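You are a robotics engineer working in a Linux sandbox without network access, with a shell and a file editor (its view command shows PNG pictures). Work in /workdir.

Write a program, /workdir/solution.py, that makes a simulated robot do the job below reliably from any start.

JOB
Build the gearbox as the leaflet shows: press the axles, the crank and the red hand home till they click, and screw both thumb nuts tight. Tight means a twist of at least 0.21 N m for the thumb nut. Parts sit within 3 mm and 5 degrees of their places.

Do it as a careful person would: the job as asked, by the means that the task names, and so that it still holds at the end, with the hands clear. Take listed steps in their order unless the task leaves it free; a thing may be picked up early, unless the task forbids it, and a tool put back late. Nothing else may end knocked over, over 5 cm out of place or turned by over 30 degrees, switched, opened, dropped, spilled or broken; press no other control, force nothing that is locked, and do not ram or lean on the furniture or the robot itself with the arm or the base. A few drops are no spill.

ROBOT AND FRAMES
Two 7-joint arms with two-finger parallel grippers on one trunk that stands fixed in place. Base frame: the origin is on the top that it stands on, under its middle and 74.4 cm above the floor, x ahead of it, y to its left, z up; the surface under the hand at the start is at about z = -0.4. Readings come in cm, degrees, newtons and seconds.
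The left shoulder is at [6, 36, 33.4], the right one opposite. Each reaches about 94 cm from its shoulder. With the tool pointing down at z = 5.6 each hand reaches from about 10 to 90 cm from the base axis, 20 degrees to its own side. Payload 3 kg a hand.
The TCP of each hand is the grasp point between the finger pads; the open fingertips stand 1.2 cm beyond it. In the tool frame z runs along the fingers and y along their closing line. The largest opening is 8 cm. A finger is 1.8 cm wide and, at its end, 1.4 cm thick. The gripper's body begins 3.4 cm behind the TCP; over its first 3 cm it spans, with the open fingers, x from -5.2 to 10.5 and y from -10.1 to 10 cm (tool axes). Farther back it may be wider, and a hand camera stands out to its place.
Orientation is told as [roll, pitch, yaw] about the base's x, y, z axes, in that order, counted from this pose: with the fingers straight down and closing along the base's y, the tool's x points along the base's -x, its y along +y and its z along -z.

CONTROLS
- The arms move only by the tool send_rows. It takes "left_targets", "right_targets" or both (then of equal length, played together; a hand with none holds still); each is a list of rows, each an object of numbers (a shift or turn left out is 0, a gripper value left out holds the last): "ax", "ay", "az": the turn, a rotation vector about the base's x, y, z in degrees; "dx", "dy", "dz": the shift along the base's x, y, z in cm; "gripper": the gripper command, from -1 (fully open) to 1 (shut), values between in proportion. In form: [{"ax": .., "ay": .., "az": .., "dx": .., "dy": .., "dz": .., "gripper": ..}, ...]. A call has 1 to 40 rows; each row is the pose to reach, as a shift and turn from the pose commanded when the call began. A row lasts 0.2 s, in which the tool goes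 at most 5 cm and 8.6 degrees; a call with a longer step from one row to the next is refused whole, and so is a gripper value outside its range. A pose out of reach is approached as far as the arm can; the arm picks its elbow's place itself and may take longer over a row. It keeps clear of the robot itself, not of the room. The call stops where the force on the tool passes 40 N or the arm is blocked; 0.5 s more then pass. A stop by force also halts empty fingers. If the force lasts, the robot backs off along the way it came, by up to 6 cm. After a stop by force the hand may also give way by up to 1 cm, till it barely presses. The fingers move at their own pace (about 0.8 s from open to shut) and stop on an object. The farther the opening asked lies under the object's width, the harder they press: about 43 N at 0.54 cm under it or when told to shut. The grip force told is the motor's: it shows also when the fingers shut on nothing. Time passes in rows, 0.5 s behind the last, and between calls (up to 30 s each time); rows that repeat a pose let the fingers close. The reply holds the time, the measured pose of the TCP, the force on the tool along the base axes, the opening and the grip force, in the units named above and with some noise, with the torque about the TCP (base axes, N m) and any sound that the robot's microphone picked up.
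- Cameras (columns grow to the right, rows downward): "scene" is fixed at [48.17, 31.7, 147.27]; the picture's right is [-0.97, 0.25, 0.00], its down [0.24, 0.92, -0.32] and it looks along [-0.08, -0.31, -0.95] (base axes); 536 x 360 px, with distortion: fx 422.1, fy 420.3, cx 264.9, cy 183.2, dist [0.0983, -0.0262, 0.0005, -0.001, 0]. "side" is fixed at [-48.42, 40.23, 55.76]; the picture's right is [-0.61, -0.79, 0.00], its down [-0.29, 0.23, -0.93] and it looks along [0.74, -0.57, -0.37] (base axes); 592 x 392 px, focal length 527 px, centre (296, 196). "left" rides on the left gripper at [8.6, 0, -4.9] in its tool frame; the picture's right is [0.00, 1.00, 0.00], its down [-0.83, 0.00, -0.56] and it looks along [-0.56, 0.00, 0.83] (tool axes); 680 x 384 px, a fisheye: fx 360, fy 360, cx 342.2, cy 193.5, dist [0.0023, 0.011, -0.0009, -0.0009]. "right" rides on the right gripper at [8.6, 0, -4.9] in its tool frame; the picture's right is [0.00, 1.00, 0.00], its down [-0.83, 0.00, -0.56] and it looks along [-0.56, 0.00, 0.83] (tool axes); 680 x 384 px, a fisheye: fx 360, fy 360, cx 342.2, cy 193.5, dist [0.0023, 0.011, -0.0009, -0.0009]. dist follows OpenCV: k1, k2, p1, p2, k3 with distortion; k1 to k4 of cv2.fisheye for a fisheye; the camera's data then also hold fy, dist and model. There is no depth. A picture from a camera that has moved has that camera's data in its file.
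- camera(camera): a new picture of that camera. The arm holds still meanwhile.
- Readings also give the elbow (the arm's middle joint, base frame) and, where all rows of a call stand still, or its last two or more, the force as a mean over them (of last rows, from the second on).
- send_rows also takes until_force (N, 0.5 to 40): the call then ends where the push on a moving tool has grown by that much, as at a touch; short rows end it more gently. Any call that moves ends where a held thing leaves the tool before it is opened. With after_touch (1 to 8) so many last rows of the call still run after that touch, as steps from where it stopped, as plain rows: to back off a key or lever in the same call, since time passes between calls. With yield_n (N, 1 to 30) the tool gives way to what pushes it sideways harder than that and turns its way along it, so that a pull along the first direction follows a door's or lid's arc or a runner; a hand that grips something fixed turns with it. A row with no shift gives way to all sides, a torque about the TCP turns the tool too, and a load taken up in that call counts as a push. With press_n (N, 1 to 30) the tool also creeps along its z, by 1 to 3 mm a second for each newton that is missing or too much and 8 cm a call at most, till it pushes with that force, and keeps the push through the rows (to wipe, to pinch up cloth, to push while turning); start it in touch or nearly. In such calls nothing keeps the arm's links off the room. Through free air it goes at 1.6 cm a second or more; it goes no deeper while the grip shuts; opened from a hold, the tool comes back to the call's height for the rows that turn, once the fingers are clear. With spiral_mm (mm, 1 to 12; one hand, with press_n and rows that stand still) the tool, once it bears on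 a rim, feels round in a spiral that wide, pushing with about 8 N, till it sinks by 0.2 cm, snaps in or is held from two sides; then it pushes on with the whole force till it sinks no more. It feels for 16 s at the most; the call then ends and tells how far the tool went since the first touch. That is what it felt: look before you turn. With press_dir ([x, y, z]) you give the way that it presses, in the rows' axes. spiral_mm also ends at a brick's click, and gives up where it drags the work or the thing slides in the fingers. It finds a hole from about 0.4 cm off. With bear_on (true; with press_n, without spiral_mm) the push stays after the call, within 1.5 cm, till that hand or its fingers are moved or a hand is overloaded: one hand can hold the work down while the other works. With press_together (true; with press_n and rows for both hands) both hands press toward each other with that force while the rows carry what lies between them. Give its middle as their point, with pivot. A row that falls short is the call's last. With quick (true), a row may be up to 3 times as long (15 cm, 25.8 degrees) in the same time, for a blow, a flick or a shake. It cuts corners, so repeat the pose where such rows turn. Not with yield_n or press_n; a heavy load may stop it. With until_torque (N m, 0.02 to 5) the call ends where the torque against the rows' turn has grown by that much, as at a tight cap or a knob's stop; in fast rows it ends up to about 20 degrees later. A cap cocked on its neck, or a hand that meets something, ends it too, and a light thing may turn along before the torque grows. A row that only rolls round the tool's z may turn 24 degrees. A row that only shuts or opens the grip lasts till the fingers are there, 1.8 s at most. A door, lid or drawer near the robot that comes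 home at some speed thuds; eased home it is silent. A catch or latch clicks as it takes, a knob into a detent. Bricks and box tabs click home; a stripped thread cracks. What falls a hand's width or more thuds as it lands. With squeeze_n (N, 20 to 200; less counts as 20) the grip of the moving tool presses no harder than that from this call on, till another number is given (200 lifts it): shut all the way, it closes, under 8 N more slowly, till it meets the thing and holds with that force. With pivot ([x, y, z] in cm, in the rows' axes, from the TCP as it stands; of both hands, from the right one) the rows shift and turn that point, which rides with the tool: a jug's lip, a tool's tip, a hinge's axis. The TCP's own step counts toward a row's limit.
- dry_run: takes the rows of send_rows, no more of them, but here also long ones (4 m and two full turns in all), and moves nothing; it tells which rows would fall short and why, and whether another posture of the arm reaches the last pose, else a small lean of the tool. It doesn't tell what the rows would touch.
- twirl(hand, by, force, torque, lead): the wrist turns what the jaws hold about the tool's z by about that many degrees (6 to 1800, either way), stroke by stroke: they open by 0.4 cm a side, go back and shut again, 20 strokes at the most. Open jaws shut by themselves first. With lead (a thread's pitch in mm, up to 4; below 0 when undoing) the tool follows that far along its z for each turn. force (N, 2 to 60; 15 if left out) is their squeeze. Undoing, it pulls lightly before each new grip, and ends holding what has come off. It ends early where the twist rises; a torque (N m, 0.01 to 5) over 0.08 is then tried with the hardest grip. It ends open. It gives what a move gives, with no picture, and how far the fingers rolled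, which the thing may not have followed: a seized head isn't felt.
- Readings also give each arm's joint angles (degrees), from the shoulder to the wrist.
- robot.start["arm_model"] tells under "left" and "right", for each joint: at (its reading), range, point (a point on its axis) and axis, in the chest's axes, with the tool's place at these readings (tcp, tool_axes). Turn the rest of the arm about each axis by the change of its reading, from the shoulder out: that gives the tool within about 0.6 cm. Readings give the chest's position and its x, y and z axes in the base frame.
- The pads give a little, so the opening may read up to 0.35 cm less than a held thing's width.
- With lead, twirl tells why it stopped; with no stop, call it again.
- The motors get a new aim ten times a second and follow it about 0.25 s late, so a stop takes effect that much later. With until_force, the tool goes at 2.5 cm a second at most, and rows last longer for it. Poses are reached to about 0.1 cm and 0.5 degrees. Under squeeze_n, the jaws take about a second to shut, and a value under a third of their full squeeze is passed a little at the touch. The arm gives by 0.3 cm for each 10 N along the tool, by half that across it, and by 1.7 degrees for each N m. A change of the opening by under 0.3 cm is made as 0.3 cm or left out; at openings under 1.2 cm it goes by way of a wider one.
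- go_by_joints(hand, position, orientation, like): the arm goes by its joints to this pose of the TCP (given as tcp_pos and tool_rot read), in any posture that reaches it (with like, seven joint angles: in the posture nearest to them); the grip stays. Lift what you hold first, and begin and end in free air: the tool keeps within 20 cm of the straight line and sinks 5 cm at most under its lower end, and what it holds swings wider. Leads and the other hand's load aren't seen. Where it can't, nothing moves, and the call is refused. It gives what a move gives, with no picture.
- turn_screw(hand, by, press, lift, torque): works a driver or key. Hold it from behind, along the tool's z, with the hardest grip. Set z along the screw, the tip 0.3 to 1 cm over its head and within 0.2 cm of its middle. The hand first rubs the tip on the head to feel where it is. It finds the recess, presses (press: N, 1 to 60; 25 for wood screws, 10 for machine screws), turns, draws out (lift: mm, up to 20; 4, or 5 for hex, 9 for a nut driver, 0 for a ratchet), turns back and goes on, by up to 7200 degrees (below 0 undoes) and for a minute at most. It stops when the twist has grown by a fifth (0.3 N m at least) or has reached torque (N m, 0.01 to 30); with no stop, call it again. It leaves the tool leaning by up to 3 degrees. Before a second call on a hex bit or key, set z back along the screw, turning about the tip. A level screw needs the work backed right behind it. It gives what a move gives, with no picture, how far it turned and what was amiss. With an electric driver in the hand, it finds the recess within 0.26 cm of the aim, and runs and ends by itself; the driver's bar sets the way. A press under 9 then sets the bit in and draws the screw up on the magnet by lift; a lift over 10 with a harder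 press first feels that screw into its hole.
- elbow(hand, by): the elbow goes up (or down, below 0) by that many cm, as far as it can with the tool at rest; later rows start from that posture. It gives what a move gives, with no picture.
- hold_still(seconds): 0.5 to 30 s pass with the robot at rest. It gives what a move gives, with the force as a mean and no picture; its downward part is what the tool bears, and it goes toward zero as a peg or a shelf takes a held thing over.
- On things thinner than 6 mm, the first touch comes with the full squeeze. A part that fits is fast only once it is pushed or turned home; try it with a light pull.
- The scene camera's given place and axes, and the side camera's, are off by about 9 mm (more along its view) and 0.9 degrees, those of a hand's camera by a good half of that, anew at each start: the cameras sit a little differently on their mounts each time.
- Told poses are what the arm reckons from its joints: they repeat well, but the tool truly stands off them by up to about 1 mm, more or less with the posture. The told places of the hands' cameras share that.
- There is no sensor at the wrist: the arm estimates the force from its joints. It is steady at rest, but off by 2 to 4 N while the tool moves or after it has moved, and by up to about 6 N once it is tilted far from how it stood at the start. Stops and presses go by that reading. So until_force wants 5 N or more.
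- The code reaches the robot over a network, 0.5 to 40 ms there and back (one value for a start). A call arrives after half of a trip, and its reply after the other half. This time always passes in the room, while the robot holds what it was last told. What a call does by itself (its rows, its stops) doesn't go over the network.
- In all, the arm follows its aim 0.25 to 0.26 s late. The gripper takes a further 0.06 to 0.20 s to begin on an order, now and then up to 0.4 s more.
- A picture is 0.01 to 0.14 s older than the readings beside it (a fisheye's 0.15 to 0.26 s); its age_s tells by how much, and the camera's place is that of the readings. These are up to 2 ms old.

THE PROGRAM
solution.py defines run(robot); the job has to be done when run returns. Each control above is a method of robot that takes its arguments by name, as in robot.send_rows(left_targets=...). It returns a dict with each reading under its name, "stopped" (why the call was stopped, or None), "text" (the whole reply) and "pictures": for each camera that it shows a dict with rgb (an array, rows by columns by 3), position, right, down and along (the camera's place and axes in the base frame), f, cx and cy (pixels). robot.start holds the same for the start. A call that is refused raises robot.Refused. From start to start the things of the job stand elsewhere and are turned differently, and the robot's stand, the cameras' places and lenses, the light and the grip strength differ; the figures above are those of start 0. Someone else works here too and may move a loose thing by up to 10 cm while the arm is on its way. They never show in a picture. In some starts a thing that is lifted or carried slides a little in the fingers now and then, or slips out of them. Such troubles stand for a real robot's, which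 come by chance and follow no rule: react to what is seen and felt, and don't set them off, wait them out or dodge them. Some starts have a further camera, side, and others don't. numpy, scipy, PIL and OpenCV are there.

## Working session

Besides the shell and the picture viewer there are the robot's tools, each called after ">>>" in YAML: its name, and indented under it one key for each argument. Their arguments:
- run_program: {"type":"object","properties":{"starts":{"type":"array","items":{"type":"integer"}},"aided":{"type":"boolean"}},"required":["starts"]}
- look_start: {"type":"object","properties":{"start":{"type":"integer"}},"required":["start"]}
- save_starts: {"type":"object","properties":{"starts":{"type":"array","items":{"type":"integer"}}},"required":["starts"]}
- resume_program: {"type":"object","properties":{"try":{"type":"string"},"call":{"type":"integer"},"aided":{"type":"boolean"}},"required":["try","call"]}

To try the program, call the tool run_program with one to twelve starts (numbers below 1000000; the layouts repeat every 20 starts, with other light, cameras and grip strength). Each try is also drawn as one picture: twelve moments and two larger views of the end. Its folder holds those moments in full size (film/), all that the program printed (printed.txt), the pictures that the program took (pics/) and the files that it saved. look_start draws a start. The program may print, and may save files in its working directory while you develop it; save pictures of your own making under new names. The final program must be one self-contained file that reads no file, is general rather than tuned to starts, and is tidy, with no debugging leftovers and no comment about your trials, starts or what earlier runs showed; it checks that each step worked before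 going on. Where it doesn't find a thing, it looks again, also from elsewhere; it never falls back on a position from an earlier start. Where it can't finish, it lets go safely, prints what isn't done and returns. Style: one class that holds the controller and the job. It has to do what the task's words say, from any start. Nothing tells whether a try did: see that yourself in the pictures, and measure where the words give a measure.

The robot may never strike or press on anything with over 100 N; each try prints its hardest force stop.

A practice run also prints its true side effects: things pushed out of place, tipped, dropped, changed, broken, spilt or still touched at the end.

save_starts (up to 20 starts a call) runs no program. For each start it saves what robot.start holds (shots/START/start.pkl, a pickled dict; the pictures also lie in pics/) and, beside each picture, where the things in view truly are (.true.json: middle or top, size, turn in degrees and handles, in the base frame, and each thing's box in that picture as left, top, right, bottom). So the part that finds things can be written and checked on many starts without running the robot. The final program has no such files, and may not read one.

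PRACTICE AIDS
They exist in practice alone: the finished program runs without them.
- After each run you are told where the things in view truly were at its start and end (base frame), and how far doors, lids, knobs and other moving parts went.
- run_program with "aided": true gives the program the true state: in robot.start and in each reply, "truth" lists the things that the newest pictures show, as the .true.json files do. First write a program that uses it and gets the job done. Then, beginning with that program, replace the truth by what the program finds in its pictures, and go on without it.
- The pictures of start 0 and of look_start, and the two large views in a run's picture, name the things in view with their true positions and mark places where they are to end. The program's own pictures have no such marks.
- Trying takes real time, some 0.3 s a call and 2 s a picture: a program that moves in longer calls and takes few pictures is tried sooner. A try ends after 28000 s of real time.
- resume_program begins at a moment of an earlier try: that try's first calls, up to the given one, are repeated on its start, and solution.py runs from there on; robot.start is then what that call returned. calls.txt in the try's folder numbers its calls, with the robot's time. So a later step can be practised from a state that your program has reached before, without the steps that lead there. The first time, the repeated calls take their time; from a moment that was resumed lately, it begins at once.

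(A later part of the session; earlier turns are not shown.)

```bash
cd /workdir && cat src/30_kin.py
```

```text
    # ================================================================== geometry
    @staticmethod
    def pose(at=(0, 0, 0), yaw=0.0, pitch=0.0, roll=0.0):
        matrix = np.eye(4)
        matrix[:3, :3] = Rotation.from_euler("xyz", (roll, pitch, yaw), degrees=True).as_matrix()
        matrix[:3, 3] = at
        return matrix

    @staticmethod
    def shifted(pose, by):
        moved = pose.copy()
        moved[:3, 3] += by
        return moved

    @classmethod
    def raised(cls, pose, by):
        return cls.shifted(pose, (0, 0, by))

    @staticmethod
    def apply(pose, points):
        return np.asarray(points, float) @ pose[:3, :3].T + pose[:3, 3]

    @staticmethod
    def heading(vector):
        return float(np.degrees(np.arctan2(vector[1], vector[0])))

    @staticmethod
    def toward(angle):
        return np.array([np.cos(np.radians(angle)), np.sin(np.radians(angle)), 0.0])

    @staticmethod
    def wrap(angle, period=360.0):
        return (angle + period / 2) % period - period / 2

    @staticmethod
    def apart(first, second):
        """Distance of two places as seen from above."""
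        return float(np.hypot(first[0] - second[0], first[1] - second[1]))

    # ================================================================== kinematics
    def frames(self, hand, joints):
        """Frames of the shoulder, the seven links and the tool, for each row of joint readings."""
        angles = np.radians(np.atleast_2d(joints) * self.JOINT_SIGN[hand] + self.JOINT_ZERO)
        chain = [np.tile(self.shifted(np.eye(4), self.shoulder[hand]), (len(angles), 1, 1))]
        for angle, (length, twist, offset) in zip(angles.T, self.LINKS):
            flat = 1 - abs(twist)
            turn = np.tile(np.eye(4), (len(angles), 1, 1))
            turn[:, 0, 0] = turn[:, 1, 1] = np.cos(angle)
            turn[:, 1, 0], turn[:, 0, 1], turn[:, 2, 3] = np.sin(angle), -np.sin(angle), offset
            link = np.array([[1, 0, 0, length], [0, flat, -twist, 0], [0, twist, flat, 0], [0, 0, 0, 1]])
            chain.append(chain[-1] @ link @ turn)
        chain.append(chain[-1] @ self.raised(np.diag([-1.0, -1, 1, 1]), self.TOOL_LENGTH))
        return np.stack(chain, 1)

    def postures(self, hand, tool):
        """All postures for a tool pose, by branch and by the swing of the wrist about the tool's axis.

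        Returns their joint readings (NaN where there is none) and their swings; 0 is the plain posture.
        """
        upper, bend, fore, crook = self.LINKS[2][2], self.LINKS[3][0], self.LINKS[4][2], self.LINKS[6][0]
        axis = tool[:3, 2]
        line = tool[:3, 3] - self.TOOL_LENGTH * axis - self.shoulder[hand]
        plain = np.cross(axis, (-line[1], line[0], 0))
        plain /= np.linalg.norm(plain)
        swing = np.radians(np.arange(-180, 180, 5))[:, None]
        x6 = np.cos(swing) * plain + np.sin(swing) * np.cross(axis, plain)
        wrist = line - crook * x6
        first, second = np.hypot(upper, bend), np.hypot(fore, bend)

        def dot(a, b):
            return (a * b).sum(-1, keepdims=True)

        found = []
        with np.errstate(invalid="ignore"):
            q4 = (np.arccos((first ** 2 + second ** 2 - dot(wrist, wrist)) / (2 * first * second))
                  - np.pi - np.arctan2(bend, upper) - np.arctan2(bend, fore))
            across = upper * np.sin(q4) + bend * np.cos(q4) - bend
            along = upper * np.cos(q4) - bend * np.sin(q4) + fore
            out, up = dot(wrist, x6), -dot(wrist, axis)
            q7 = np.arctan2(dot(x6, tool[:3, 1]), -dot(x6, tool[:3, 0]))
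            for flip, mirror in product((1, -1), repeat=2):
                q6 = (np.arctan2(out, up) + flip * np.arccos(along / np.hypot(out, up))) % (2 * np.pi)
                y4, x5 = np.sin(q6) * x6 - np.cos(q6) * axis, np.cos(q6) * x6 + np.sin(q6) * axis
                x4 = (wrist - along * y4) / across
                q5 = np.arctan2(-dot(x5, np.cross(x4, y4)), dot(x5, x4))
                x3, z3 = np.cos(q4) * x4 - np.sin(q4) * y4, np.sin(q4) * x4 + np.cos(q4) * y4
                q1, q2 = np.arctan2(mirror * z3[:, 1:2], mirror * z3[:, :1]), mirror * np.arccos(z3[:, 2:])
                y2 = np.hstack([-np.sin(q1), np.cos(q1), 0 * q1])
                q3 = np.arctan2(dot(x3, y2), dot(x3, np.cross(y2, z3)))
                found.append(np.hstack([q1, q2, q3, q4, q5, q6, q7]))
        joints = (np.degrees(np.vstack(found)) - self.JOINT_ZERO) * self.JOINT_SIGN[hand]
        middle = self.limits[hand][6].mean()
        joints[:, 6] = middle + self.wrap(joints[:, 6] - middle)
        return joints, np.tile(np.degrees(swing[:, 0]), 4)

    def slack(self, hand, joints):
        """How far each joint is from its nearer end."""
        return np.minimum(joints - self.limits[hand][:, 0], self.limits[hand][:, 1] - joints)

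    def joints(self, hand):
        return np.array(self.state[f"{hand}_joint angles"], float)

    def tool(self, hand):
        return self.pose(self.state[f"{hand}_tcp_pos"], *self.state[f"{hand}_tool_rot"][::-1]) @ self.DOWN

    def opening(self, hand):
        return float(self.state[f"{hand}_opening"])

    def force(self, hand):
        return np.array(self.state[f"{hand}_ft_force"], float)

    def other(self, hand):
        return self.HANDS[hand == self.HANDS[0]]

    # ================================================================== collision checks
    def tool_balls(self, tools, opening, load=()):
        """Balls over the gripper, its fingers and its load, for each tool pose."""
        finger = np.array([(-0.3, 0.7, 0.45, 0.75), (0.3, 0.7, 0.45, 0.75), (0, 1.0, -0.7, 1.0), (0, 1.7, -2.4, 1.2)])
        finger[:, 1] += opening / 2
        local = np.vstack([self.PALM, finger, finger * (1, -1, 1, 1), np.reshape(load, (-1, 4))])
        centres = np.einsum("nij,bj->nbi", tools[:, :3, :3], local[:, :3]) + tools[:, None, :3, 3]
        return centres, local[:, 3]

    def arm_balls(self, frames):
        links = frames[:, self.ARM[:, 0].astype(int)]
        return np.einsum("nbij,bj->nbi", links[..., :3, :3], self.ARM[:, 1:4]) + links[..., :3, 3], self.ARM[:, 4]

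    def robot_balls(self, hand, joints):
        """Rows of centre and radius that cover an arm in one posture, with room to spare round what moves."""
        frames = self.frames(hand, joints)
        (arm, arm_radii), (tool, tool_radii) = self.arm_balls(frames), self.tool_balls(frames[:, -1], 8.0)
        return np.vstack([np.c_[arm[0], arm_radii + 1.2 * (self.ARM[:, 0] > 0)], np.c_[tool[0], tool_radii + 1.2]])

    @staticmethod
    def ball_gap(centres, radii, others, other_radii):
        offsets = centres[:, :, None] - others[..., None, :, :]
        return (np.sqrt(np.einsum("...i,...i", offsets, offsets)) - radii[:, None] - other_radii).min((1, 2))

    @staticmethod
    def block_gaps(points, blocks):
        x, y, yaw, half_length, half_width, rounding, top = blocks.T
        dx, dy = points[:, :1] - x, points[:, 1:2] - y
        cos, sin = np.cos(np.radians(yaw)), np.sin(np.radians(yaw))
        beside = np.hypot(np.maximum(np.abs(dx * cos + dy * sin) - half_length, 0),
                          np.maximum(np.abs(dy * cos - dx * sin) - half_width, 0)) - rounding
        return np.hypot(np.maximum(beside, 0), np.maximum(points[:, 2:] - top, 0)).min(1, initial=99)

    def drum_gap(self, centres, radii):
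        """Least distance of each set of balls from the drums round the arms' feet."""
        offset, radius, bottom, top = self.DRUM
        beside = np.min([np.linalg.norm(centres[..., :2] - self.shoulder[hand][:2] - (offset, -offset * side), axis=2)
                         for hand, side in self.SIDE.items()], 0) - radius
        return (np.hypot(beside.clip(0), centres[..., 2] - centres[..., 2].clip(bottom, top)) - radii).min(1)

    def room_gap(self, centres, radii, blocks):
        """Least distance of each set of balls from the table, the walls, the leaflet and the things."""
        height = centres[..., 2] - self.table
        feet = centres[..., :2] - self.LEAN * height[..., None] * self.backward
        leaflet = np.maximum(0.93 * self.margin[self.cells(feet)] - 0.7 - 0.05 * height, height - self.LEAFLET_TOP)
        gaps = np.min([height + 0.3, leaflet, -(centres[..., :2] @ self.walls[:, :2].T + self.walls[:, 2]).max(-1)], 0)
        if len(blocks):
            low = centres[..., 2] - radii < blocks[:, -1].max() + 4
            gaps[low] = np.minimum(gaps[low], self.block_gaps(centres[low], blocks))
        return (gaps - radii).min(1)

    def clearance(self, hand, joints, scene, opening, load=()):
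        """For each posture, the room to spare between several pairs of things: below zero they might touch."""
        frames = self.frames(hand, joints)
        arm, arm_radii = self.arm_balls(frames)
        tool, tool_radii = self.tool_balls(frames[:, -1], opening, load)
        link = self.ARM[:, 0]
        trunk, outer, wrist = link <= 2, link >= 3, link >= 5
        other, mast = ((balls[:, :3], balls[:, 3]) for balls in (scene.balls, self.MAST))
        return np.column_stack([
            self.drum_gap(tool, tool_radii) * 2,
            self.room_gap(tool, tool_radii, scene.blocks) - 0.2,
            self.room_gap(arm[:, outer], arm_radii[outer], scene.blocks) - 1.5,
            self.ball_gap(tool, tool_radii, arm[:, trunk], arm_radii[trunk]) - 1.6,
            self.ball_gap(arm[:, wrist], arm_radii[wrist], arm[:, trunk], arm_radii[trunk]) - 2.0,
            self.ball_gap(tool, tool_radii, *other) - 1.6,
            self.ball_gap(arm[:, outer], arm_radii[outer], *other) - 2.3,
            self.ball_gap(tool, tool_radii, *mast) + 0.3,
            self.ball_gap(arm[:, outer], arm_radii[outer], *mast) - 1.0])

    def scene(self, hand, blocks=None):
        """What an arm has to keep clear of: the things and the other arm, or some blocks and that arm parked."""
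        other = self.other(hand)
        if blocks is None:
            return SimpleNamespace(balls=self.robot_balls(other, self.joints(other)), blocks=self.blocks())
        return SimpleNamespace(balls=self.robot_balls(other, self.rest_posture(other)), blocks=blocks)

    def widen_room(self, places):
        """The room is convex, so everything between places known to be free is free too."""
        points = np.vstack([self.free, places])
        hull = ConvexHull(points)
        self.free = points[hull.vertices]
        self.walls = hull.equations - (0, 0, 2.0)
        lengths = np.linalg.norm(points[hull.simplices[:, 0]] - points[hull.simplices[:, 1]], axis=1)
        self.backward = self.walls[(lengths * (self.walls[:, 0] > 0.7)).argmax(), :2]

    # ================================================================== planning
    def rest_posture(self, hand):
        """The arm drawn in and up, and turned as far away from the other as the walls allow."""
        postures = np.array([(inward, -30, 0, 90, 0, 130, 0) for inward in range(-40, 41, 10)], float)
        room = self.room_gap(*self.tool_balls(self.frames(hand, postures)[:, -1], 8.0), ())
        return postures[np.minimum(room, 3).argmax()]

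    def usable(self, hand, joints):
        """Which postures keep away from the joints' ends, from a stretched elbow and from a flipped wrist."""
        return (self.slack(hand, joints).min(1) > 1.5) & (joints[:, 3] > 38) & (np.abs(joints[:, 4]) < 110)

    def nearest_posture(self, hand, tool, like):
        joints = self.postures(hand, tool)[0]
        joints = joints[self.usable(hand, joints)]
        return joints[np.abs(joints - like).sum(1).argmin()] if len(joints) else None

    def trace(self, hand, joints, tools, scene, opening):
        """The postures in which an arm follows some tool poses, as far as it can."""
        postures = [joints]
        for tool in tools:
            joints = self.nearest_posture(hand, tool, joints)
            if (joints is None or np.abs(joints - postures[-1]).max() > 35
                    or self.clearance(hand, joints, scene, opening).min() < 0):
                break
            postures.append(joints)
        return postures[1:]

    def stations(self, hand, options, blocks=None):
        """Yields those options whose short way the tool can follow, the easiest first.

        Each gets its hand, the posture at the head of its way, and a cost for strain and tight room.
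        """
        rated, scene, done = [], self.scene(hand, blocks), set()
        fixed = np.vstack([scene.balls + (0, 0, 0, 1.8), self.MAST])
        for option in options:
            centres, radii = self.tool_balls(np.array(option.way), option.opening)
            if self.drum_gap(centres, radii).min() < 0 or self.room_gap(centres, radii, scene.blocks).min() < 0.2:
                continue
            room = min((self.block_gaps(centres[-1], scene.blocks) - radii).min(),
                       self.ball_gap(centres, radii, fixed[:, :3], fixed[:, 3]).min() / 6)
            joints, swing = self.postures(hand, option.way[-1])
            strain = (np.minimum(np.abs(swing) / 20, 2.5) + np.abs(joints[:, 2]) / 120
                      + np.maximum(1 - self.slack(hand, joints) / (12, 12, 12, 5, 12, 8, 25), 0).sum(1)
                      + np.maximum(65 - joints[:, 3], 0) / 20 + 1.5 * np.clip(1 - room, 0, 1)
                      + sum(np.maximum(1.5 - np.abs(joints - barred).max(1) / 30, 0) for barred in self.barred[hand]))
            cost = option.cost + strain + np.abs(joints - self.joints(hand)).max(1) / 900
            order = np.flatnonzero(self.usable(hand, joints) & (strain < self.MOST_STRAIN))
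            order = order[cost[order].argsort()]
            rated += [(cost[order[rank]], option, joints[order[rank]]) for rank in (0, 1, 4, 7, 12) if rank < len(order)]
        for cost, option, joints in sorted(rated, key=lambda row: row[0]):
            postures = [] if id(option) in done else self.trace(hand, joints, option.way[::-1], scene, option.opening)
            if len(postures) == len(option.way):
                done.add(id(option))
                yield SimpleNamespace(**{**vars(option), "hand": hand, "joints": postures[-1], "cost": cost})

    def both_stations(self, options, blocks):
        """Yields the stations of both hands for some options, the easiest and nearest first."""
        return merge(*(self.stations(hand, options, blocks) for hand in self.HANDS), key=lambda station: (
            station.cost + np.linalg.norm((self.tool(station.hand) - station.way[0])[:3, 3]) / 80))

    def route(self, hand, goal):
        """Postures that lead from here to the goal by straight joint moves without touching anything, if any do."""
        start, scene, opening = self.joints(hand), self.scene(hand), self.opening(hand)
        load = self.load.balls if self.carries(hand) else ()
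        nodes = [start, goal]
        for end in (start, goal):
            tool = self.frames(hand, end)[0, -1]
            facing = self.heading(tool[:3, 3] - self.shoulder[hand])
            for (lean, fold), spin in product(((-8, 140), (-5, 115), (-30, 140), (20, 105), (3, 143), (12, 128)),
                                              (start[6], goal[6])):
                nodes.append([-self.SIDE[hand] * facing, lean, 0, fold, 0, 180 - lean - fold, spin])
            for out, up in product((-10, 0, 6, 12), (0, 7, 14)):
                near = self.nearest_posture(hand, self.shifted(tool, self.toward(facing) * out + (0, 0, up)), end)
                if near is not None and (out or up):
                    nodes.append(near)
        mix = self.random.random((120, 1))
        nodes = np.vstack([nodes, start + mix * (goal - start) + self.random.normal(0, 22, (120, 7))])
        room = self.clearance(hand, nodes, scene, opening, load)
        keep = (room.min(1) > 1.0) & (self.slack(hand, nodes).min(1) > 2) & (nodes[:, 3] > 35)
        keep[:2] = True
        nodes, room = nodes[keep], room[keep]
        length = np.linalg.norm((nodes[:, None] - nodes) * (1, 1, 0.7, 0.8, 0.4, 0.4, 0.2), axis=2) + 15
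        length[:, 2:] += 10 * np.maximum(3 - room[2:].min(1), 0)
        if len(load):
            length += 3 * np.maximum(self.frames(hand, nodes)[:, -1, 2, 3] - 18, 0)
        cleared = set()
        for _ in range(400):
            before = dijkstra(length, indices=0, return_predecessors=True)[1]
            if before[1] < 0:
                break
            path = [1]
            while path[0]:
                path.insert(0, before[path[0]])
            for a, b in zip(path, path[1:]):
                if (a, b) not in cleared:
                    share = np.linspace(0, 1, int(length[a, b] / 2))[:, None]
                    wanted = np.minimum(np.minimum(room[a] + 2 * share, room[b] + 2 * (1 - share)) - 0.4, 1.5)
                    between = nodes[a] + share * (nodes[b] - nodes[a])
                    if (self.clearance(hand, between, scene, opening, load) < wanted).any():
                        length[a, b] = 0
                        break
                    cleared.add((a, b))
            else:
                return nodes[path]
        return []

    # ================================================================== moves
    def call(self, control, **arguments):
        """Runs one of the robot's controls, keeps its readings, listens for a click and watches a carried part."""
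        self.state = getattr(self.robot, control)(**arguments)
        self.clicked |= bool(re.search("snap|click", str(self.state.get("heard"))))
        if self.load:
            hand, part = self.load.hand, self.load.part
            if abs(self.opening(hand) - self.load.width) > 0.4:
                self.aim[hand], self.load.width = self.tool(hand), self.opening(hand)
                self.load = self.load if self.squeezes(hand) else None
                raise self.Setback(f"the {part.name} slipped", part)
            if self.squeezes(hand):
                part.pose = self.tool(hand) @ self.load.held

    def squeezes(self, hand):
        return self.opening(hand) > 0.3 and self.state[f"{hand}_finger_force"] > 5

    def carries(self, hand):
        return bool(self.load) and self.load.hand == hand

    def go_to(self, stations):
        """Takes an arm to the first of some stations that it gets to, with the other arm out of the way."""
        for station in islice(stations, 4):
            hand = station.hand
            if not self.carries(hand) and abs(self.opening(hand) - station.opening) > 0.15:
                if any(self.room_gap(*self.tool_balls(self.tool(hand)[None], opening), self.blocks()) < 0
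                       for opening in np.linspace(self.opening(hand), station.opening, 5)):
                    self.move(hand, self.raised(self.aim[hand], 5))
                self.grip(hand, station.opening)
            self.park(self.other(hand))
            if self.travel(hand, station.joints):
                return station
            self.barred[hand].append(station.joints)
            if not self.carries(hand):
                self.park(hand)
        raise self.Setback("the arm did not get there")

    def travel(self, hand, goal):
        """Takes an arm to a posture through free air; tells whether it got there."""
        if np.abs(goal - self.joints(hand)).max() < 0.3:
            return True
        route = self.route(hand, goal)
        for start, end in zip(route, route[1:]):
            before = self.joints(hand)
            if not self.swing(hand, start, end):
                self.swing(hand, self.joints(hand), before)
                return False
            self.trail[hand].append(before)
        return len(route) > 0

    def swing(self, hand, start, end, halvings=3):
        """One straight joint move, made in halves if the tool's path bulges or sags, or is long under a load.

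        If the robot refuses it, or the arm has strayed into another posture, the tool follows the same path in rows.
        """
        tools = self.frames(hand, np.linspace(start, end, int(np.abs(end - start).sum() / 3) + 2))[:, -1]
        path, middle = tools[:, :3, 3], (start + end) / 2
        bulge = np.linalg.norm(path - np.linspace(path[0], path[-1], len(path)), axis=1).max()
        if halvings and (bulge > 16 or path[:, 2].min() < path[[0, -1], 2].min() - 3.5
                         or self.carries(hand) and self.apart(path[0], path[-1]) > 25):
            return self.swing(hand, start, middle, halvings - 1) and self.swing(hand, middle, end, halvings - 1)
        if np.abs(self.joints(hand) - start).max() < 10:
            turn = Rotation.from_matrix((tools[-1] @ self.DOWN)[:3, :3]).as_euler("xyz", degrees=True)
            with suppress(self.robot.Refused):
                self.call("go_by_joints", hand=hand, position=path[-1].tolist(), orientation=turn.tolist(), like=end.tolist())
                return self.arrived(hand, tools[-1])
        return all(self.follow(hand, tools[first:first + 40]) for first in range(1, len(tools), 40))

    def arrived(self, hand, goal):
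        """Whether the last move reached its goal; notes the pose from which the next rows count."""
        miss = np.linalg.norm(self.tool(hand)[:3, 3] - goal[:3, 3])
        there = not self.state["stopped"] and miss < 0.3 + self.GIVE * np.linalg.norm(self.force(hand))
        self.aim[hand] = goal if there else self.tool(hand)
        return there

    def park(self, hand):
        """Takes an arm to its rest, if need be back through the postures by which it came."""
        rest = self.rest_posture(hand)
        for posture in self.trail[hand][:-7:-1]:
            if np.abs(self.joints(hand) - rest).max() < 5 or self.travel(hand, rest):
                break
            self.travel(hand, posture)

    @staticmethod
    def difference(goal, start):
        """The shift and the turn that lead from one pose to another."""
        turn = Rotation.from_matrix(goal[:3, :3] @ start[:3, :3].T).as_rotvec(degrees=True)
        return np.r_[goal[:3, 3] - start[:3, 3], turn]

    def rows(self, hand, poses):
        ways = (self.difference(pose, self.aim[hand]).tolist() for pose in poses)
        return {f"{hand}_targets": [dict(zip(("dx", "dy", "dz", "ax", "ay", "az"), way)) for way in ways]}

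    def follow(self, hand, poses, **options):
        """Leads the tool through some poses, one for each row; tells whether it got to the last."""
        self.call("send_rows", **self.rows(hand, poses), **options)
        return self.arrived(hand, poses[-1])

    def move(self, hand, goal, pace=2.5, **options):
        """Moves the tool straight to a pose, so far in each row; tells whether it got there."""
        start, way = self.aim[hand], self.difference(goal, self.aim[hand])
        count = int(np.clip(np.ceil(max(np.linalg.norm(way[:3]) / pace, np.linalg.norm(way[3:]) / 8)), 1, 40))
        there = self.follow(hand, [self.nudged(start, way * (row + 1) / count) for row in range(count)], **options)
        if "on the row's line" in (self.state["stopped"] or ""):
            gone = self.difference(self.tool(hand), start)[:3] @ way[:3] / max(way[:3] @ way[:3], 1e-4)
            self.aim[hand] = self.nudged(start, way * np.clip(gone, 0, 1))
        return there

    def above(self, hand, pose):
        return self.tool(hand)[2, 3] - pose[2, 3]

    def lower(self, hand, goal, pace, force=7):
        """Goes down to a pose, unless a touch stops the tool twice at one height; returns how far over it that is."""
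        last = np.inf
        for _ in range(8):
            if self.move(hand, goal, pace, until_force=force) or self.above(hand, goal) > last - 0.1:
                break
            last = self.above(hand, goal)
            self.move(hand, self.raised(goal, last + 0.25))
        return self.above(hand, goal)

    def grip(self, hand, opening, **options):
        self.call("send_rows", **{f"{hand}_targets": [{"gripper": float(np.clip(1 - opening / 4, -1, 1))}]}, **options)
```

```bash
cd /workdir/dev && cat t_plan3.py t_from.py && (time OMP_NUM_THREADS=1 timeout 280 python3 t_plan3.py 31 21) 2>&1 | tail -60; (time OMP_NUM_THREADS=1 timeout 280 python3 t_from.py 042_start13,690 042_start16,790) 2>&1 | tail -30
```

```text
from replay import *
from multiprocessing import Pool
import io,contextlib,traceback
class Sim(GearboxBuilder):
    def pick(s,p): s.p=p; s.load=SimpleNamespace(hand=p.hand,part=p.part,held=p.held)
    def put_down(s,st):
        d=next(st); p=s.p; print('  relay',s.phase,p.part.name,p.hand,p.part.pose[:2,3].round(),f'tilt {p.tilt} w {p.width:.1f} c {p.cost:.1f} ->',d.pose[:2,3].round(),f'up {d.pose[2,2]:.1f} c {d.cost:.1f} {time.time()-s.t:.0f}s'); p.part.pose=d.pose; s.load=None; s.t=time.time()
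    def drag(s,part):
        t=time.time(); d=next(iter(s.drags(part)),None)
        print('  drag',part.name,part.pose[:2,3].round(),d and (d.hand,d.shift.round(),round(d.cost,1),d.opening,d.joints.round()),f'{time.time()-t:.0f}s')
        if d: part.pose=s.shifted(part.pose,d.shift); raise KeyError
    def thread(s,step):
        p=s.p; d=next(s.deliveries(p.hand,step,p.held,s.blocks()))
        if max(p.cost,d.cost)>2.5 or time.time()-s.t>10 or abs(p.tilt)>35: print('  ',step.name,p.hand,p.part.pose[:2,3].round(),f'tilt {p.tilt} c {p.cost:.1f} d {d.cost:.1f} {time.time()-s.t:.0f}s')
        p.part.pose=s.base.pose@s.seat(step,d.turn); s.load=None
    def go_to(s,st):
        d=next(iter(st),None)
        if d is None or d.cost>1.6 or (abs(d.way[-1][2,2])<.99 and s.what=='screw'): print('    ',s.what,'NONE' if d is None else f'{d.hand} tilt {np.degrees(np.arccos(min(1,-d.way[-1][2,2]))):.0f} c {d.cost:.1f}')
        raise KeyError
    def settle(s,part,step):
        if 'collar' not in part.name:
            s.what='feel '+part.name
            with contextlib.suppress(KeyError): s.feel(step.x,step.home+part.kind.top,part.kind.straddle)
        if step.how=='screw':
            s.what='screw'
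            with contextlib.suppress(KeyError): s.screw(step,.8)
        part.seat=s.seat(step)
def sim(g):
    for g.phase,act in (('early',g.make_room),('',g.attempt)):
        for step in g.steps[:1 if g.phase else 99]:
            g.t=time.time()
            try:
                for k in range(10):
                    with contextlib.suppress(KeyError):
                        if act(step): break
                else: raise g.Setback('loop')
            except g.Setback as e:
                q=g.loose(step.name); print('  NOWAY',step.name,e.args[0][:4],[p.pose[:2,3].round() for p in q],f'{time.time()-g.t:.0f}s'); q[0].seat=g.seat(step)
def shifted_layout(a):
    n,*d=a.split(','); g=layout([r for r in SURV if r[9:]==n][0]); g.__class__=Sim
    if d:
        dx,dy=int(d[0]),int(d[1])
        for p in g.parts: p.pose=g.shifted(p.pose,(dx,dy,0))
        W=g.wood.copy(); W[120:150,60:200]=1
        g.wood=np.roll(W,(dx,dy),(0,1)); g.margin=np.roll(g.margin,(dx,dy),(0,1)); g.widen_room(g.free+(dx,dy))
        for y in (-36,36): g.wood[:147,130+y-10:130+y+11]=0
    grid=np.array(list(product(range(-20,90),range(-100,101),[g.table]))); g.wood[g.cells(grid[g.block_gaps(grid,g.blocks())<3])]=1
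    return g
def one(a):
    b=io.StringIO(); t=time.time()
    with contextlib.redirect_stdout(b):
        g=shifted_layout(a); print(a,'base',g.base.pose[:2,3].round(),round(g.heading(g.base.pose[:3,0])))
        try: sim(g)
        except Exception: print(traceback.format_exc())
    return b.getvalue().replace('\n',f' time {time.time()-t:.0f}\n',1)
if __name__=='__main__':
    for o in Pool(2).imap(one,sys.argv[1:] or [r[9:] for r in SURV]+['21,-1,30','22,1,-10','35,0,10']): print(o,end='',flush=True)
"""t_from.py RUN[,N] ...: offline planner from the parts as they were at the look numbered N (default: last)"""
from t_plan3 import *
from t_sup import restore,begin
def one2(a):
    run,*n=a.split(','); b=io.StringIO(); t=time.time()
    with contextlib.redirect_stdout(b):
        g,log=begin(run); l=[l for l in log if l['by'].startswith(('pick','inspect')) and l['n']<=int((n or [99999])[0])][-1]; restore(g,l); g.__class__=Sim
        g.state=dict(g.state)
        for h in g.HANDS: g.state[h+'_joint angles']=g.rest_posture(h)
        k=sum(p.seat is not None for p in g.parts); print(a,'from step',k)
        try:
            for g.phase,act,steps in (('early',g.make_room,g.steps[:k==0]),('',g.attempt,g.steps[k:k+1])):
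                for step in steps:
                    g.t=time.time()
                    for i in range(6):
                        with contextlib.suppress(KeyError):
                            if act(step): break
                    else: print('loop')
        except Exception: print(traceback.format_exc()[-200:])
    return b.getvalue()
if __name__=='__main__':
    for o in Pool(2).imap(one2,sys.argv[1:]): print(o,end='',flush=True)
31 base [25. 24.] -130 time 242
  relay early tall collar right [ 6. 14.] tilt 20 w 1.8 c 2.2 -> [24.  4.] up 1.0 c 0.3 14s
  drag short collar [ 8. 19.] ('left', array([-19.,  -1.,   0.]), np.float64(3.3), 8, array([ -19.,   70.,   74.,  171.,  -80.,   85., -148.])) 105s
  drag short collar [13. 28.] ('left', array([ 5., -1.,  0.]), np.float64(7.7), 8, array([ 90.,  11., -36., 171., -21.,  43.,  -0.])) 39s
  relay early short collar right [18. 27.] tilt -20 w 1.8 c 1.7 -> [28. 10.] up 1.0 c 0.3 174s
   axle left [49. 44.] tilt 41 c 1.4 d 0.1 2s
   medium collar left [-11. -11.] tilt 41 c 2.8 d 0.2 3s
   blue gear left [24. 48.] tilt 41 c 1.4 d 0.1 1s
   sleeve left [ -0. -14.] tilt 32 c 2.8 d 1.3 2s
     screw left tilt 20 c 1.5
   nut right [-12.   7.] tilt 32 c 2.9 d 0.9 3s
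  relay  crank left [57. 60.] tilt -10 w 5.1 c 0.3 -> [56. 60.] up 1.0 c 0.7 2s
21 base [29.  3.] -94 time 28
   short collar right [ 19. -37.] tilt 50 c 2.2 d 0.4 0s
   tall collar right [ 16. -26.] tilt 50 c 2.1 d 0.4 1s
  relay  crank left [11. 26.] tilt -41 w 5.1 c 3.9 -> [42. 20.] up 1.0 c 0.2 1s

real	4m2.525s
user	4m28.937s
sys	0m1.242s
042_start13,690 from step 14
  drag bridge [10.  5.] ('right', array([-11.,   3.,   0.]), np.float64(4.9), 8, array([  62.,   27.,   23.,  131.,    4.,   47., -165.])) 200s
   bridge right [-1.  8.] tilt -32 c 3.1 d 2.0 203s
042_start16,790 from step 14
  drag bridge [37.  0.] ('right', array([5., 5., 0.]), np.float64(-0.2), 8, array([ 47.,  23.,  -2., 135.,  -0.,  36.,  30.])) 18s
   bridge right [42.  5.] tilt 0 c 0.1 d 0.1 18s

real	3m24.148s
user	3m42.003s
sys	0m0.188s
```

```bash
cd /workdir && cat dev/tail.py dev/fresh_hook.py dev/patch.py dev/resume.txt dev/ov.sh mk.sh
```

```text
# ---- development tail
import time, pickle, traceback
np.set_printoptions(suppress=True, linewidth=200, precision=2)
TN={'gearbox base':'base','short brass collar':'short collar','medium brass collar':'medium collar','tall brass collar':'tall collar','input pinion':'pinion','output gear':'green gear','pillar sleeve':'sleeve','wooden bridge':'bridge','scale ring':'ring','steel axle':'axle','thumb nut':'nut','indicator hand':'red hand','crank':'crank'}
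class Dev(GearboxBuilder):
    fuse=None; todrop=0; drop=0; n=0; cur=None; skip=(); early=True
    def __init__(self,robot):
        self.log=[]; self.t0=time.time(); self.keys=set(robot.start)-{'heard'}; self.states={}
        if 'arm_model' not in robot.start: robot.start['arm_model']=pickle.load(open('/workdir/runs/%s/log.pkl'%open('/workdir/dev/resume.txt').read().split()[0],'rb'))[0]['arm_model']
        if 'time' not in robot.start: robot.start.update(robot.hold_still(seconds=.5))
        super().__init__(robot)
    def call(self,control,**a):
        if self.load and self.fuse is not None:
            self.fuse-=1
            if self.fuse<0 or control=='hold_still':
                self.fuse=None; h=self.load.hand; print('  DROP',self.cur.name,self.tool(h)[:3,3].round())
                for v in (1-min(self.opening(h)+1.2,8)/4,1): self.robot.send_rows(**{h+'_targets':[{'gripper':v}]}); self.n+=1
        self.n+=1; old=self.state
        h=a.get('hand') or ('left' if 'left_targets' in a else 'right')
        try: super().call(control,**a)
        except self.robot.Refused as e:
            self.n-=1; print(f'    #{self.n} REFUSED',control,e); raise
        finally:
          r=self.state
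          if control!='hold_still' and r is not old or r.get('heard'):
            o={k:v for k,v in a.items() if not k.endswith('targets') and k not in('hand','position','orientation','like')}
            x={k:v for k,v in r.items() if k not in self.keys and 'mean' not in k and k!='truth' and 'allow' not in k and 'so far' not in k and 'stopped' not in k}
            print(f'    #{self.n}',h[0],control[:4],o or '',np.array(r[h+'_tcp_pos']),np.array(r[h+'_tool_rot']),'F',np.array(r[h+'_ft_force']),'Tz',r[h+'_wrist_torque'][2],'op',r[h+'_opening'],r[h+'_finger_force'],(r['stopped'] or '').split(';')[0].split(': ')[-1][:70],x or '')
    def free_turn(self,*a):
        self.n+=1; k=super().free_turn(*a); print('  free turn',k*8); return k
    def look(self,hand):
        self.call('hold_still',seconds=0.7); r=self.robot.camera(camera=hand); self.n+=1; p=r['pictures'][hand]
        self.log.append(dict(n=self.n,hand=hand,tool=self.tool(hand),opening=self.opening(hand),truth=r.get('truth'),seating=dict(self.seating),table=self.table,cur=self.cur and self.cur.name,
            by=traceback.extract_stack()[-2].name+'<'+traceback.extract_stack()[-4].name,held=self.load and self.load.held,
            parts=[(q.name,q.pose.copy(),q.seat) for q in self.parts],joints={h:self.joints(h) for h in self.HANDS},pic={k:v for k,v in p.items() if k!='rgb'}))
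        T=[t for t in r.get('truth') or [] if self.cur and (TN.get(t['name'])==self.cur.name or t['name']=='double gear' and self.cur.name==('white gear' if t['size'][2]>4 else 'blue gear') or t['name'] not in TN and t['name']!='double gear' and self.cur.name.split()[-1] in t['name'])]
        T=sorted(T,key=lambda t:self.apart(t['centre'],self.tool(hand)[:3,3]))[:1]
        print(f'    #{self.n} look',*[(t['centre'],t.get('yaw'),t.get('tilt'),t.get('foot_top_z')) for t in T])
        return self.view(hand,p,self.tool(hand),self.opening(hand))
    def survey(self):
        if self.state['time']>1:
            run,n,*m=open('/workdir/dev/resume.txt').read().split()
            st=pickle.loads(pickle.load(open(f'/workdir/runs/{run}/states.pkl','rb'))[int(n)]); k=st.pop('index'); vars(self).update(st); self.n=int((m or [n])[0]); self.skip=set(range(k)); self.early=False
            for p in self.parts: p.kind=self.kinds[p.name]
            exec(open('/workdir/dev/patch.py').read(),dict(globals(),self=self)); return
        super().survey()
        exec(open('/workdir/dev/fresh.py').read(),dict(globals(),self=self))
        print('table',round(self.table,3))
        for p in self.parts: print('part',p.name,p.pose[:3,3],round(p.belief,2))
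    def persist(self,action,step):
        k=[s is step for s in self.steps].index(True)
        if k in self.skip or action==self.make_room and not self.early: return
        if action==self.attempt:
            self.todrop=self.drop and self.rng.random()<self.drop
            self.states[self.n]=pickle.dumps(dict({k:getattr(self,k) for k in 'parts base seating table wood margin free walls tints backward'.split()},index=k))
            print('STEP',k,'#',self.n,step.name,step.x,'t',self.state['time'],'real',round(time.time()-self.t0),'base',self.base.pose[:3,3],round(self.heading(self.base.pose[:3,0]),2),flush=True)
        super().persist(action,step)
    def pick(self,p):
        self.cur=p.part; was=p.part.pose[:3,3].copy(); print('  pick',p.part.name,p.hand,was,'tilt',p.tilt,'w',round(p.width,1),'cost',round(p.cost,2),p.joints.round())
        if self.todrop: self.todrop=0; self.fuse=int(self.rng.integers(1,6))
        super().pick(p); print('  picked: op',self.load.width,'held',self.load.held[:3,3])
    def drags(self,part):
        for s in super().drags(part):
            print('  drag',part.name,s.hand,s.shift,Rotation.from_matrix((s.way[0]@self.DOWN)[:3,:3]).as_euler('yxz',degrees=True).round(),s.way[2][:3,3],s.joints.round()); self.cur=part; yield s
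    def put_down(self,s):
        p=self.load.part; super().put_down(s); print('  put down',p.name,p.pose[:3,3],round(p.pose[2,2],2))
    def feel(self,x,top,*a,**k):
        r=super().feel(x,top,*a,**k); print('  feel',x,round(top,2),'->',round(r,3)); return r
    def agreement(self,v,s,p):
        r=super().agreement(v,s,p); by=traceback.extract_stack()[-2].name
        if by in('pick','settle','thread'): print('  agree',by,r and round(r,2))
        return r
    def sight_base(self,hand):
        was=self.base.pose.copy(); super().sight_base(hand); d=self.difference(self.base.pose,was)[[0,1,5]]
        if np.abs(d[:2]).max()>.15: print('  base moved',d)
    def support(self,*a):
        r=super().support(*a); print('  support' if r<.55 else '    #%d support'%self.n,round(r,2)); return r
    def locate(self,part,*a):
        was=part.pose[:3,3].copy(); super().locate(part,*a); print('  located',part.name,was,'->',part.pose[:3,3],'up',round(part.pose[2,2],2),'belief',round(part.belief,2))
def run(robot):
    g=Dev(robot)
    try: g.build()
    except Exception: print(traceback.format_exc())
    pickle.dump(({k:v for k,v in robot.start.items() if k!='pictures'},g.log),open('log.pkl','wb'))
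    pickle.dump(g.states,open('states.pkl','wb'))
    print('END t',g.state['time'],'real',round(time.time()-g.t0)); print(' '*3000)
self.rng=np.random.default_rng(int(abs(self.table)*1e6)); self.drop=.3
030_start25 405
#!/bin/sh
for d in /workdir/runs/$1_*; do echo "== $(basename $d) snaps $(grep -c snap $d/printed.txt) $(grep -o "'heard': '[a-z ,]*" $d/printed.txt | grep -v snap | cut -c11- | sort | uniq -c | xargs)"; grep -E "^Setback|^Stopped|^The gear|Traceback|DROP|located" $d/printed.txt | sed 's/  */ /g; s/Setback: //' | cut -c1-120 | uniq -c | sed 's/^ *1 //' | head -${2:-24}; done
#!/bin/sh
cd /workdir; cat src/*.py > solution.py; [ "$1" = final ] || cat dev/tail.py >> solution.py; python3 -c "exec(open('/workdir/solution.py').read())"
```

>>> run_program:
  starts: [31,107]
  aided: true

```text
start 31: the program ran to its end; ended at 1039 s after 462 calls; force stops 0; side effects: none; picture: runs/048_start31/film.png
truly, at the start (base frame, cm): gearbox base middle [25.1, 24.3, 5.1], turned -130.0 degrees; short brass collar middle [13.3, 28.0, 0.2], turned -107.0 degrees; short brass collar middle [8.2, 18.9, 0.2], turned -35.0 degrees; medium brass collar middle [-10.7, -11.3, 0.8], turned -155.0 degrees; tall brass collar middle [6.3, 14.0, 1.3], turned -20.0 degrees; input pinion middle [45.1, 62.5, 3.2], turned -134.0 degrees; double gear middle [11.8, 1.9, 1.9], turned -37.0 degrees; double gear middle [23.9, 47.8, 1.3], turned -88.0 degrees; output gear middle [9.5, -12.1, 2.4], turned 30.0 degrees; pillar sleeve middle [44.8, 52.6, 2.4], turned -64.0 degrees; pillar sleeve middle [-0.3, -14.6, 2.4], turned -143.0 degrees; wooden bridge middle [39.8, 15.0, 0.2], turned -116.0 degrees; scale ring middle [38.2, -15.3, 0.2], turned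 -145.0 degrees; steel axle middle [51.6, 45.9, 4.1], turned 127.0 degrees; steel axle middle [48.5, 43.5, 4.1], turned 127.0 degrees; steel axle middle [45.3, 41.1, 4.1], turned 127.0 degrees
truly, at the end (base frame, cm): gearbox base middle [25.1, 24.3, 5.1], turned -130.0 degrees; short brass collar middle [26.8, 26.4, 2.2], turned 6.0 degrees; short brass collar middle [30.3, 30.5, 2.2], turned -161.0 degrees; medium brass collar middle [-10.7, -11.3, 0.8], turned -155.0 degrees; tall brass collar middle [23.9, 4.0, 1.3], turned 9.0 degrees; input pinion middle [45.1, 62.5, 3.2], turned -134.0 degrees; double gear middle [11.8, 1.9, 1.9], turned -37.0 degrees; double gear middle [23.9, 47.8, 1.3], turned -88.0 degrees; output gear middle [9.5, -12.1, 2.4], turned 30.0 degrees; pillar sleeve middle [44.8, 52.6, 2.4], turned -64.0 degrees; pillar sleeve middle [-0.3, -14.6, 2.4], turned -143.0 degrees; wooden bridge middle [39.8, 15.0, 0.2], turned -116.0 degrees; scale ring middle [38.2, -15.3, 0.2], turned -145.0 degrees; steel axle middle [26.9, 26.4, 4.3], turned 96.0 degrees; steel axle middle [19.8, 18.1, 4.3], turned 95.0 degrees; steel axle middle [23.3, 22.3, 4.3], turned 65.0 degrees

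start 107: the program ran to its end; ended at 1846 s after 1054 calls; force stops 0; side effects: none; picture: runs/048_start107/film.png
truly, at the start (base frame, cm): gearbox base middle [29.2, 21.3, 4.9], turned -81.0 degrees; short brass collar middle [13.4, -21.5, 0.0], turned 66.0 degrees; short brass collar middle [17.5, -11.2, 0.0], turned 35.0 degrees; medium brass collar middle [47.9, -9.4, 0.6], turned 106.0 degrees; tall brass collar middle [29.9, -17.3, 1.1], turned 20.0 degrees; input pinion middle [25.1, 62.2, 3.0], turned 40.0 degrees; double gear middle [12.5, 13.3, 1.7], turned 141.0 degrees; double gear middle [12.1, 47.3, 1.1], turned -78.0 degrees; output gear middle [31.4, -5.2, 2.2], turned 25.0 degrees; pillar sleeve middle [46.3, 22.6, 2.2], turned -2.0 degrees; pillar sleeve middle [50.3, 7.8, 2.2], turned -138.0 degrees; wooden bridge middle [39.2, 21.4, 0.0], turned -88.0 degrees; scale ring middle [41.5, -3.3, 0.0], turned 41.0 degrees; steel axle middle [25.6, 54.4, 3.9], turned -170.0 degrees; steel axle middle [26.3, 50.5, 3.9], turned -170.0 degrees; steel axle middle [27.0, 46.5, 3.9], turned -170.0 degrees
truly, at the end (base frame, cm): gearbox base middle [29.2, 21.2, 4.9], turned -81.0 degrees; short brass collar middle [28.8, 23.9, 2.0], turned -146.0 degrees; short brass collar middle [27.9, 29.3, 2.0], turned 84.0 degrees; medium brass collar middle [29.6, 18.6, 2.6], turned 87.0 degrees; tall brass collar middle [30.5, 13.2, 3.1], turned 58.0 degrees; input pinion middle [27.9, 29.3, 6.0], turned -27.0 degrees; double gear middle [28.7, 23.9, 4.7], turned 100.0 degrees; double gear middle [29.6, 18.5, 5.2], turned 176.0 degrees; output gear middle [30.5, 13.2, 7.4], turned 61.0 degrees; pillar sleeve middle [26.9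, 35.6, 4.2], turned 33.0 degrees; pillar sleeve middle [31.5, 6.9, 4.2], turned -111.0 degrees; wooden bridge middle [29.2, 21.2, 7.4], turned -81.0 degrees; scale ring middle [30.5, 13.2, 8.3], turned 83.0 degrees; steel axle middle [27.9, 29.3, 4.1], turned 114.0 degrees; steel axle middle [28.8, 23.9, 4.1], turned 130.0 degrees; steel axle middle [29.6, 18.5, 4.1], turned 129.0 degrees
```

```bash
cd /workdir && sh dev/ov.sh 048 50; grep -n -E "STEP|drag|pick |put down" runs/048_start31/printed.txt | cut -c1-200 | head -70
```

```text
== 048_start107 snaps 6 1 thud
the short collar slipped.
 located short collar [ 13.41 -21.55 2.51] -> [ 15.52 -18.21 -0.47] up 1.0 belief 0.96
the sleeve slipped.
 located sleeve [40.08 33.7 13.7 ] -> [38.71 48.77 0.63] up 0.0 belief 0.76
the crank is not where it was.
 located crank [38.98 50.36 0.63] -> [38.83 60.29 0.64] up 0.0 belief 0.91
the crank is not where it was.
 located crank [42. 22. -0.45] -> [37.34 29.3 -0.42] up 1.0 belief 0.95
The gearbox is built.
== 048_start31 snaps 4 
no hand got at the short collar.
 located short collar [18.26 27.41 -0.18] -> [13.29 27.94 -0.2 ] up 1.0 belief 0.72
no hand got at the short collar.
 located short collar [10.01 21.42 -0.18] -> [ 9.81 21.31 -0.18] up 1.0 belief 0.73
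the short collar slipped.
 located short collar [ 9.87 21.37 -0.18] -> [ 9.7 21.36 -0.18] up 1.0 belief 0.88
no hand got at the short collar.
 located short collar [22.17 34.43 -0.2 ] -> [13.56 28.23 -0.19] up 1.0 belief 0.75
no hand got at the short collar.
 located short collar [18.38 29.57 -0.19] -> [13.96 28.37 -0.19] up 1.0 belief 0.8
no hand got at the short collar.
 located short collar [20.61 30.56 -0.19] -> [14.12 28.49 -0.19] up 1.0 belief 0.84
no hand got at the short collar.
 located short collar [16.2 26.34 -0.19] -> [16.06 26.31 -0.19] up 1.0 belief 0.92
     24 the arm did not get there.
Stopped: too many tries at the medium collar. Not done: medium collar, tall collar, pinion, white gear, blue gear, green
87:  pick tall collar right [ 6.4  14.02 -0.19] tilt 20 w 1.8 cost 2.11 [ 36.  27.  46. 134.   0.  32.  74.]
94:  agree pick 0.88
108:  put down tall collar [24.    4.   -0.18] 1.0
109:  drag short collar left [-18.9    1.99   0.  ] [-27.   1.  65.] [ 4.15 21.09  2.33] [ -11.   67.   73.  172.  -83.   84. -140.]
113:  drag short collar right [1.76 2.43 0.  ] [ 21.  -9. -15.] [ 6.24 14.    3.05] [ 40.  35.  41. 132.  -1.  29.  95.]
115:  drag short collar left [-14.92   1.57   0.  ] [-27.   1.  65.] [ 4.15 21.09  2.33] [ -11.   67.   73.  172.  -83.   84. -140.]
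116:  drag short collar left [-14.82  -2.34   0.  ] [-27.   1.  65.] [ 4.15 21.09  2.33] [ -11.   67.   73.  172.  -83.   84. -140.]
117:  drag short collar left [ 4.96 -0.66  0.  ] [ 45.   6. -78.] [18.82 28.94  2.79] [ 95.  11. -39. 171. -21.  43.  -0.]
144:  drag short collar left [-10.94   1.15   0.  ] [  39.   23. -144.] [11.25 15.51  4.15] [-47.  -5. 148. 172. -63.  44.  27.]
147:  drag short collar left [-14.92   1.57   0.  ] [  39.   23. -144.] [11.25 15.51  4.15] [-47.  -5. 148. 172. -63.  44.  27.]
148:  drag short collar right [1.76 2.43 0.  ] [-20.  13. 131.] [ 4.03 16.01  3.36] [ 50.  32.  37. 135.  19.  16. -66.]
172:  pick short collar right [ 9.81 21.31 -0.18] tilt -20 w 1.8 cost 3.36 [ 81.  25.   9. 135.  28.   0. -39.]
179:  agree pick 0.9
198:  pick short collar right [ 9.7  21.36 -0.18] tilt -20 w 1.8 cost 2.44 [ 34.  37.  45. 129. -20.  18. -54.]
206:  agree pick 0.9
220:  put down short collar [28.   10.   -0.18] 1.0
221:  drag short collar right [8.88 6.5  0.  ] [-32.   8. 150.] [11.   23.27  2.94] [ 29.  52.  48. 118.  -9.  26. -73.]
247:  drag short collar left [4.82 1.34 0.  ] [ 52. -14.  -0.] [14.11 23.22  3.42] [-37.  21.  51. 170.  11.  46.   2.]
274:  drag short collar left [6.65 2.19 0.  ] [ 46.   6. -79.] [18.75 28.8   2.76] [-64. -17. 127. 171.  -7.  42. -10.]
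301:  drag short collar right [ 2.08 -2.16  0.  ] [ 49. -11.   3.] [14.97 23.98  3.19] [52. 54. 21. 87. 24. 73. 58.]
321:  pick short collar right [16.06 26.31 -0.19] tilt -20 w 1.8 cost 2.02 [ 59.  33.  20. 124.  -5.   7. -25.]
326:  agree pick 0.9
340:  put down short collar [32.   16.   -0.18] 1.0
341:STEP 0 # 319 axle -8.175 t 775.1 real 1061 base [25.14 24.43 -0.19] -130.31
342:  pick axle right [42.15 38.76  0.26] tilt -20 w 0.8 cost 0.56 [63. 52.  2. 73. -1. 35. -3.]
346:  agree pick 0.95
369:STEP 1 # 344 axle -2.725 t 826.7 real 1102 base [25.12 24.39 -0.18] -130.24
370:  pick axle left [51.75 45.96  0.26] tilt 32 w 0.8 cost 0.88 [ -9.  24.  -2. 113.  -2.  75.  -4.]
376:  agree pick 0.95
396:STEP 2 # 368 axle 2.725 t 865.6 real 1138 base [25.15 24.34 -0.18] -130.34
397:  pick axle left [45.35 41.16  0.26] tilt 41 w 0.8 cost 1.4 [-16.  20.   4. 121.   6.  79.   8.]
401:  agree pick 0.95
421:STEP 3 # 390 axle 8.175 t 898.5 real 1173 base [25.14 24.33 -0.18] -130.41
422:  pick axle left [48.55 43.56  0.26] tilt 32 w 0.8 cost 0.85 [ -8.  19.  -2. 121.  -1.  72.  -2.]
427:  agree pick 0.95
445:STEP 4 # 411 short collar -8.175 t 930.5 real 1205 base [25.15 24.35 -0.18] -130.34
446:  pick short collar right [28.   10.   -0.18] tilt 20 w 1.8 cost 0.47 [ 75.  28.  -9. 117.  -2.  54. -16.]
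453:  agree pick 0.87
472:STEP 5 # 435 short collar -2.725 t 969.9 real 1238 base [25.19 24.43 -0.18] -130.41
473:  pick short collar left [32.   16.   -0.18] tilt 32 w 1.8 cost 1.06 [ 68.  15. -24. 144.  -4.  53. -14.]
480:  agree pick 0.83
498:STEP 6 # 458 medium collar 2.725 t 1006.7 real 1270 base [25.13 24.32 -0.18] -130.37
499:  pick medium collar left [-10.61 -11.13  -0.18] tilt 32 w 1.8 cost 2.54 [149.  33. -31. 119.  -9.  55. -42.]
504:  pick medium collar left [-10.61 -11.13  -0.18] tilt 32 w 1.8 cost 3.46 [-26. -39. 141. 113.   5.  62. -40.]
506:  pick medium collar left [-10.61 -11.13  -0.18] tilt -32 w 1.8 cost 3.32 [  63.   57.   62.  105.  -54.   90. -169.]
508:  pick medium collar left [-10.61 -11.13  -0.18] tilt 32 w 1.8 cost 3.54 [154.  39. -39. 113.   5.  62. -40.]
510:  pick medium collar right [-10.61 -11.13  -0.18] tilt 20 w 1.8 cost 2.65 [ 56. -21.  89. 170.   8.  20. -72.]
513:  pick medium collar right [-10.61 -11.13  -0.18] tilt 20 w 1.8 cost 2.65 [ 56. -21.  89. 170.   8.  20. -72.]
515:  pick medium collar right [-10.61 -11.13  -0.18] tilt 20 w 1.8 cost 2.65 [ 56. -21.  89. 170.   8.  20. -72.]
517:  pick medium collar right [-10.61 -11.13  -0.18] tilt 20 w 1.8 cost 2.65 [ 56. -21.  89. 170.   8.  20. -72.]
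519:  pick medium collar right [-10.61 -11.13  -0.18] tilt 20 w 1.8 cost 2.65 [ 56. -21.  89. 170.   8.  20. -72.]
521:  pick medium collar right [-10.61 -11.13  -0.18] tilt 20 w 1.8 cost 2.65 [ 56. -21.  89. 170.   8.  20. -72.]
523:  pick medium collar right [-10.61 -11.13  -0.18] tilt 20 w 1.8 cost 2.65 [ 56. -21.  89. 170.   8.  20. -72.]
525:  pick medium collar right [-10.61 -11.13  -0.18] tilt 20 w 1.8 cost 2.65 [ 56. -21.  89. 170.   8.  20. -72.]
527:  pick medium collar right [-10.61 -11.13  -0.18] tilt 20 w 1.8 cost 2.65 [ 56. -21.  89. 170.   8.  20. -72.]
529:  pick medium collar right [-10.61 -11.13  -0.18] tilt 20 w 1.8 cost 2.65 [ 56. -21.  89. 170.   8.  20. -72.]
531:  pick medium collar right [-10.61 -11.13  -0.18] tilt 20 w 1.8 cost 2.65 [ 56. -21.  89. 170.   8.  20. -72.]
533:  pick medium collar right [-10.61 -11.13  -0.18] tilt 20 w 1.8 cost 2.65 [ 56. -21.  89. 170.   8.  20. -72.]
535:  pick medium collar right [-10.61 -11.13  -0.18] tilt 20 w 1.8 cost 2.65 [ 56. -21.  89. 170.   8.  20. -72.]
537:  pick medium collar right [-10.61 -11.13  -0.18] tilt 20 w 1.8 cost 2.65 [ 56. -21.  89. 170.   8.  20. -72.]
539:  pick medium collar right [-10.61 -11.13  -0.18] tilt 20 w 1.8 cost 2.65 [ 56. -21.  89. 170.   8.  20. -72.]
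541:  pick medium collar right [-10.61 -11.13  -0.18] tilt 20 w 1.8 cost 2.65 [ 56. -21.  89. 170.   8.  20. -72.]
543:  pick medium collar right [-10.61 -11.13  -0.18] tilt 20 w 1.8 cost 2.65 [ 56. -21.  89. 170.   8.  20. -72.]
545:  pick medium collar right [-10.61 -11.13  -0.18] tilt 20 w 1.8 cost 2.65 [ 56. -21.  89. 170.   8.  20. -72.]
547:  pick medium collar right [-10.61 -11.13  -0.18] tilt 20 w 1.8 cost 2.65 [ 56. -21.  89. 170.   8.  20. -72.]
549:  pick medium collar right [-10.61 -11.13  -0.18] tilt 20 w 1.8 cost 2.65 [ 56. -21.  89. 170.   8.  20. -72.]
```

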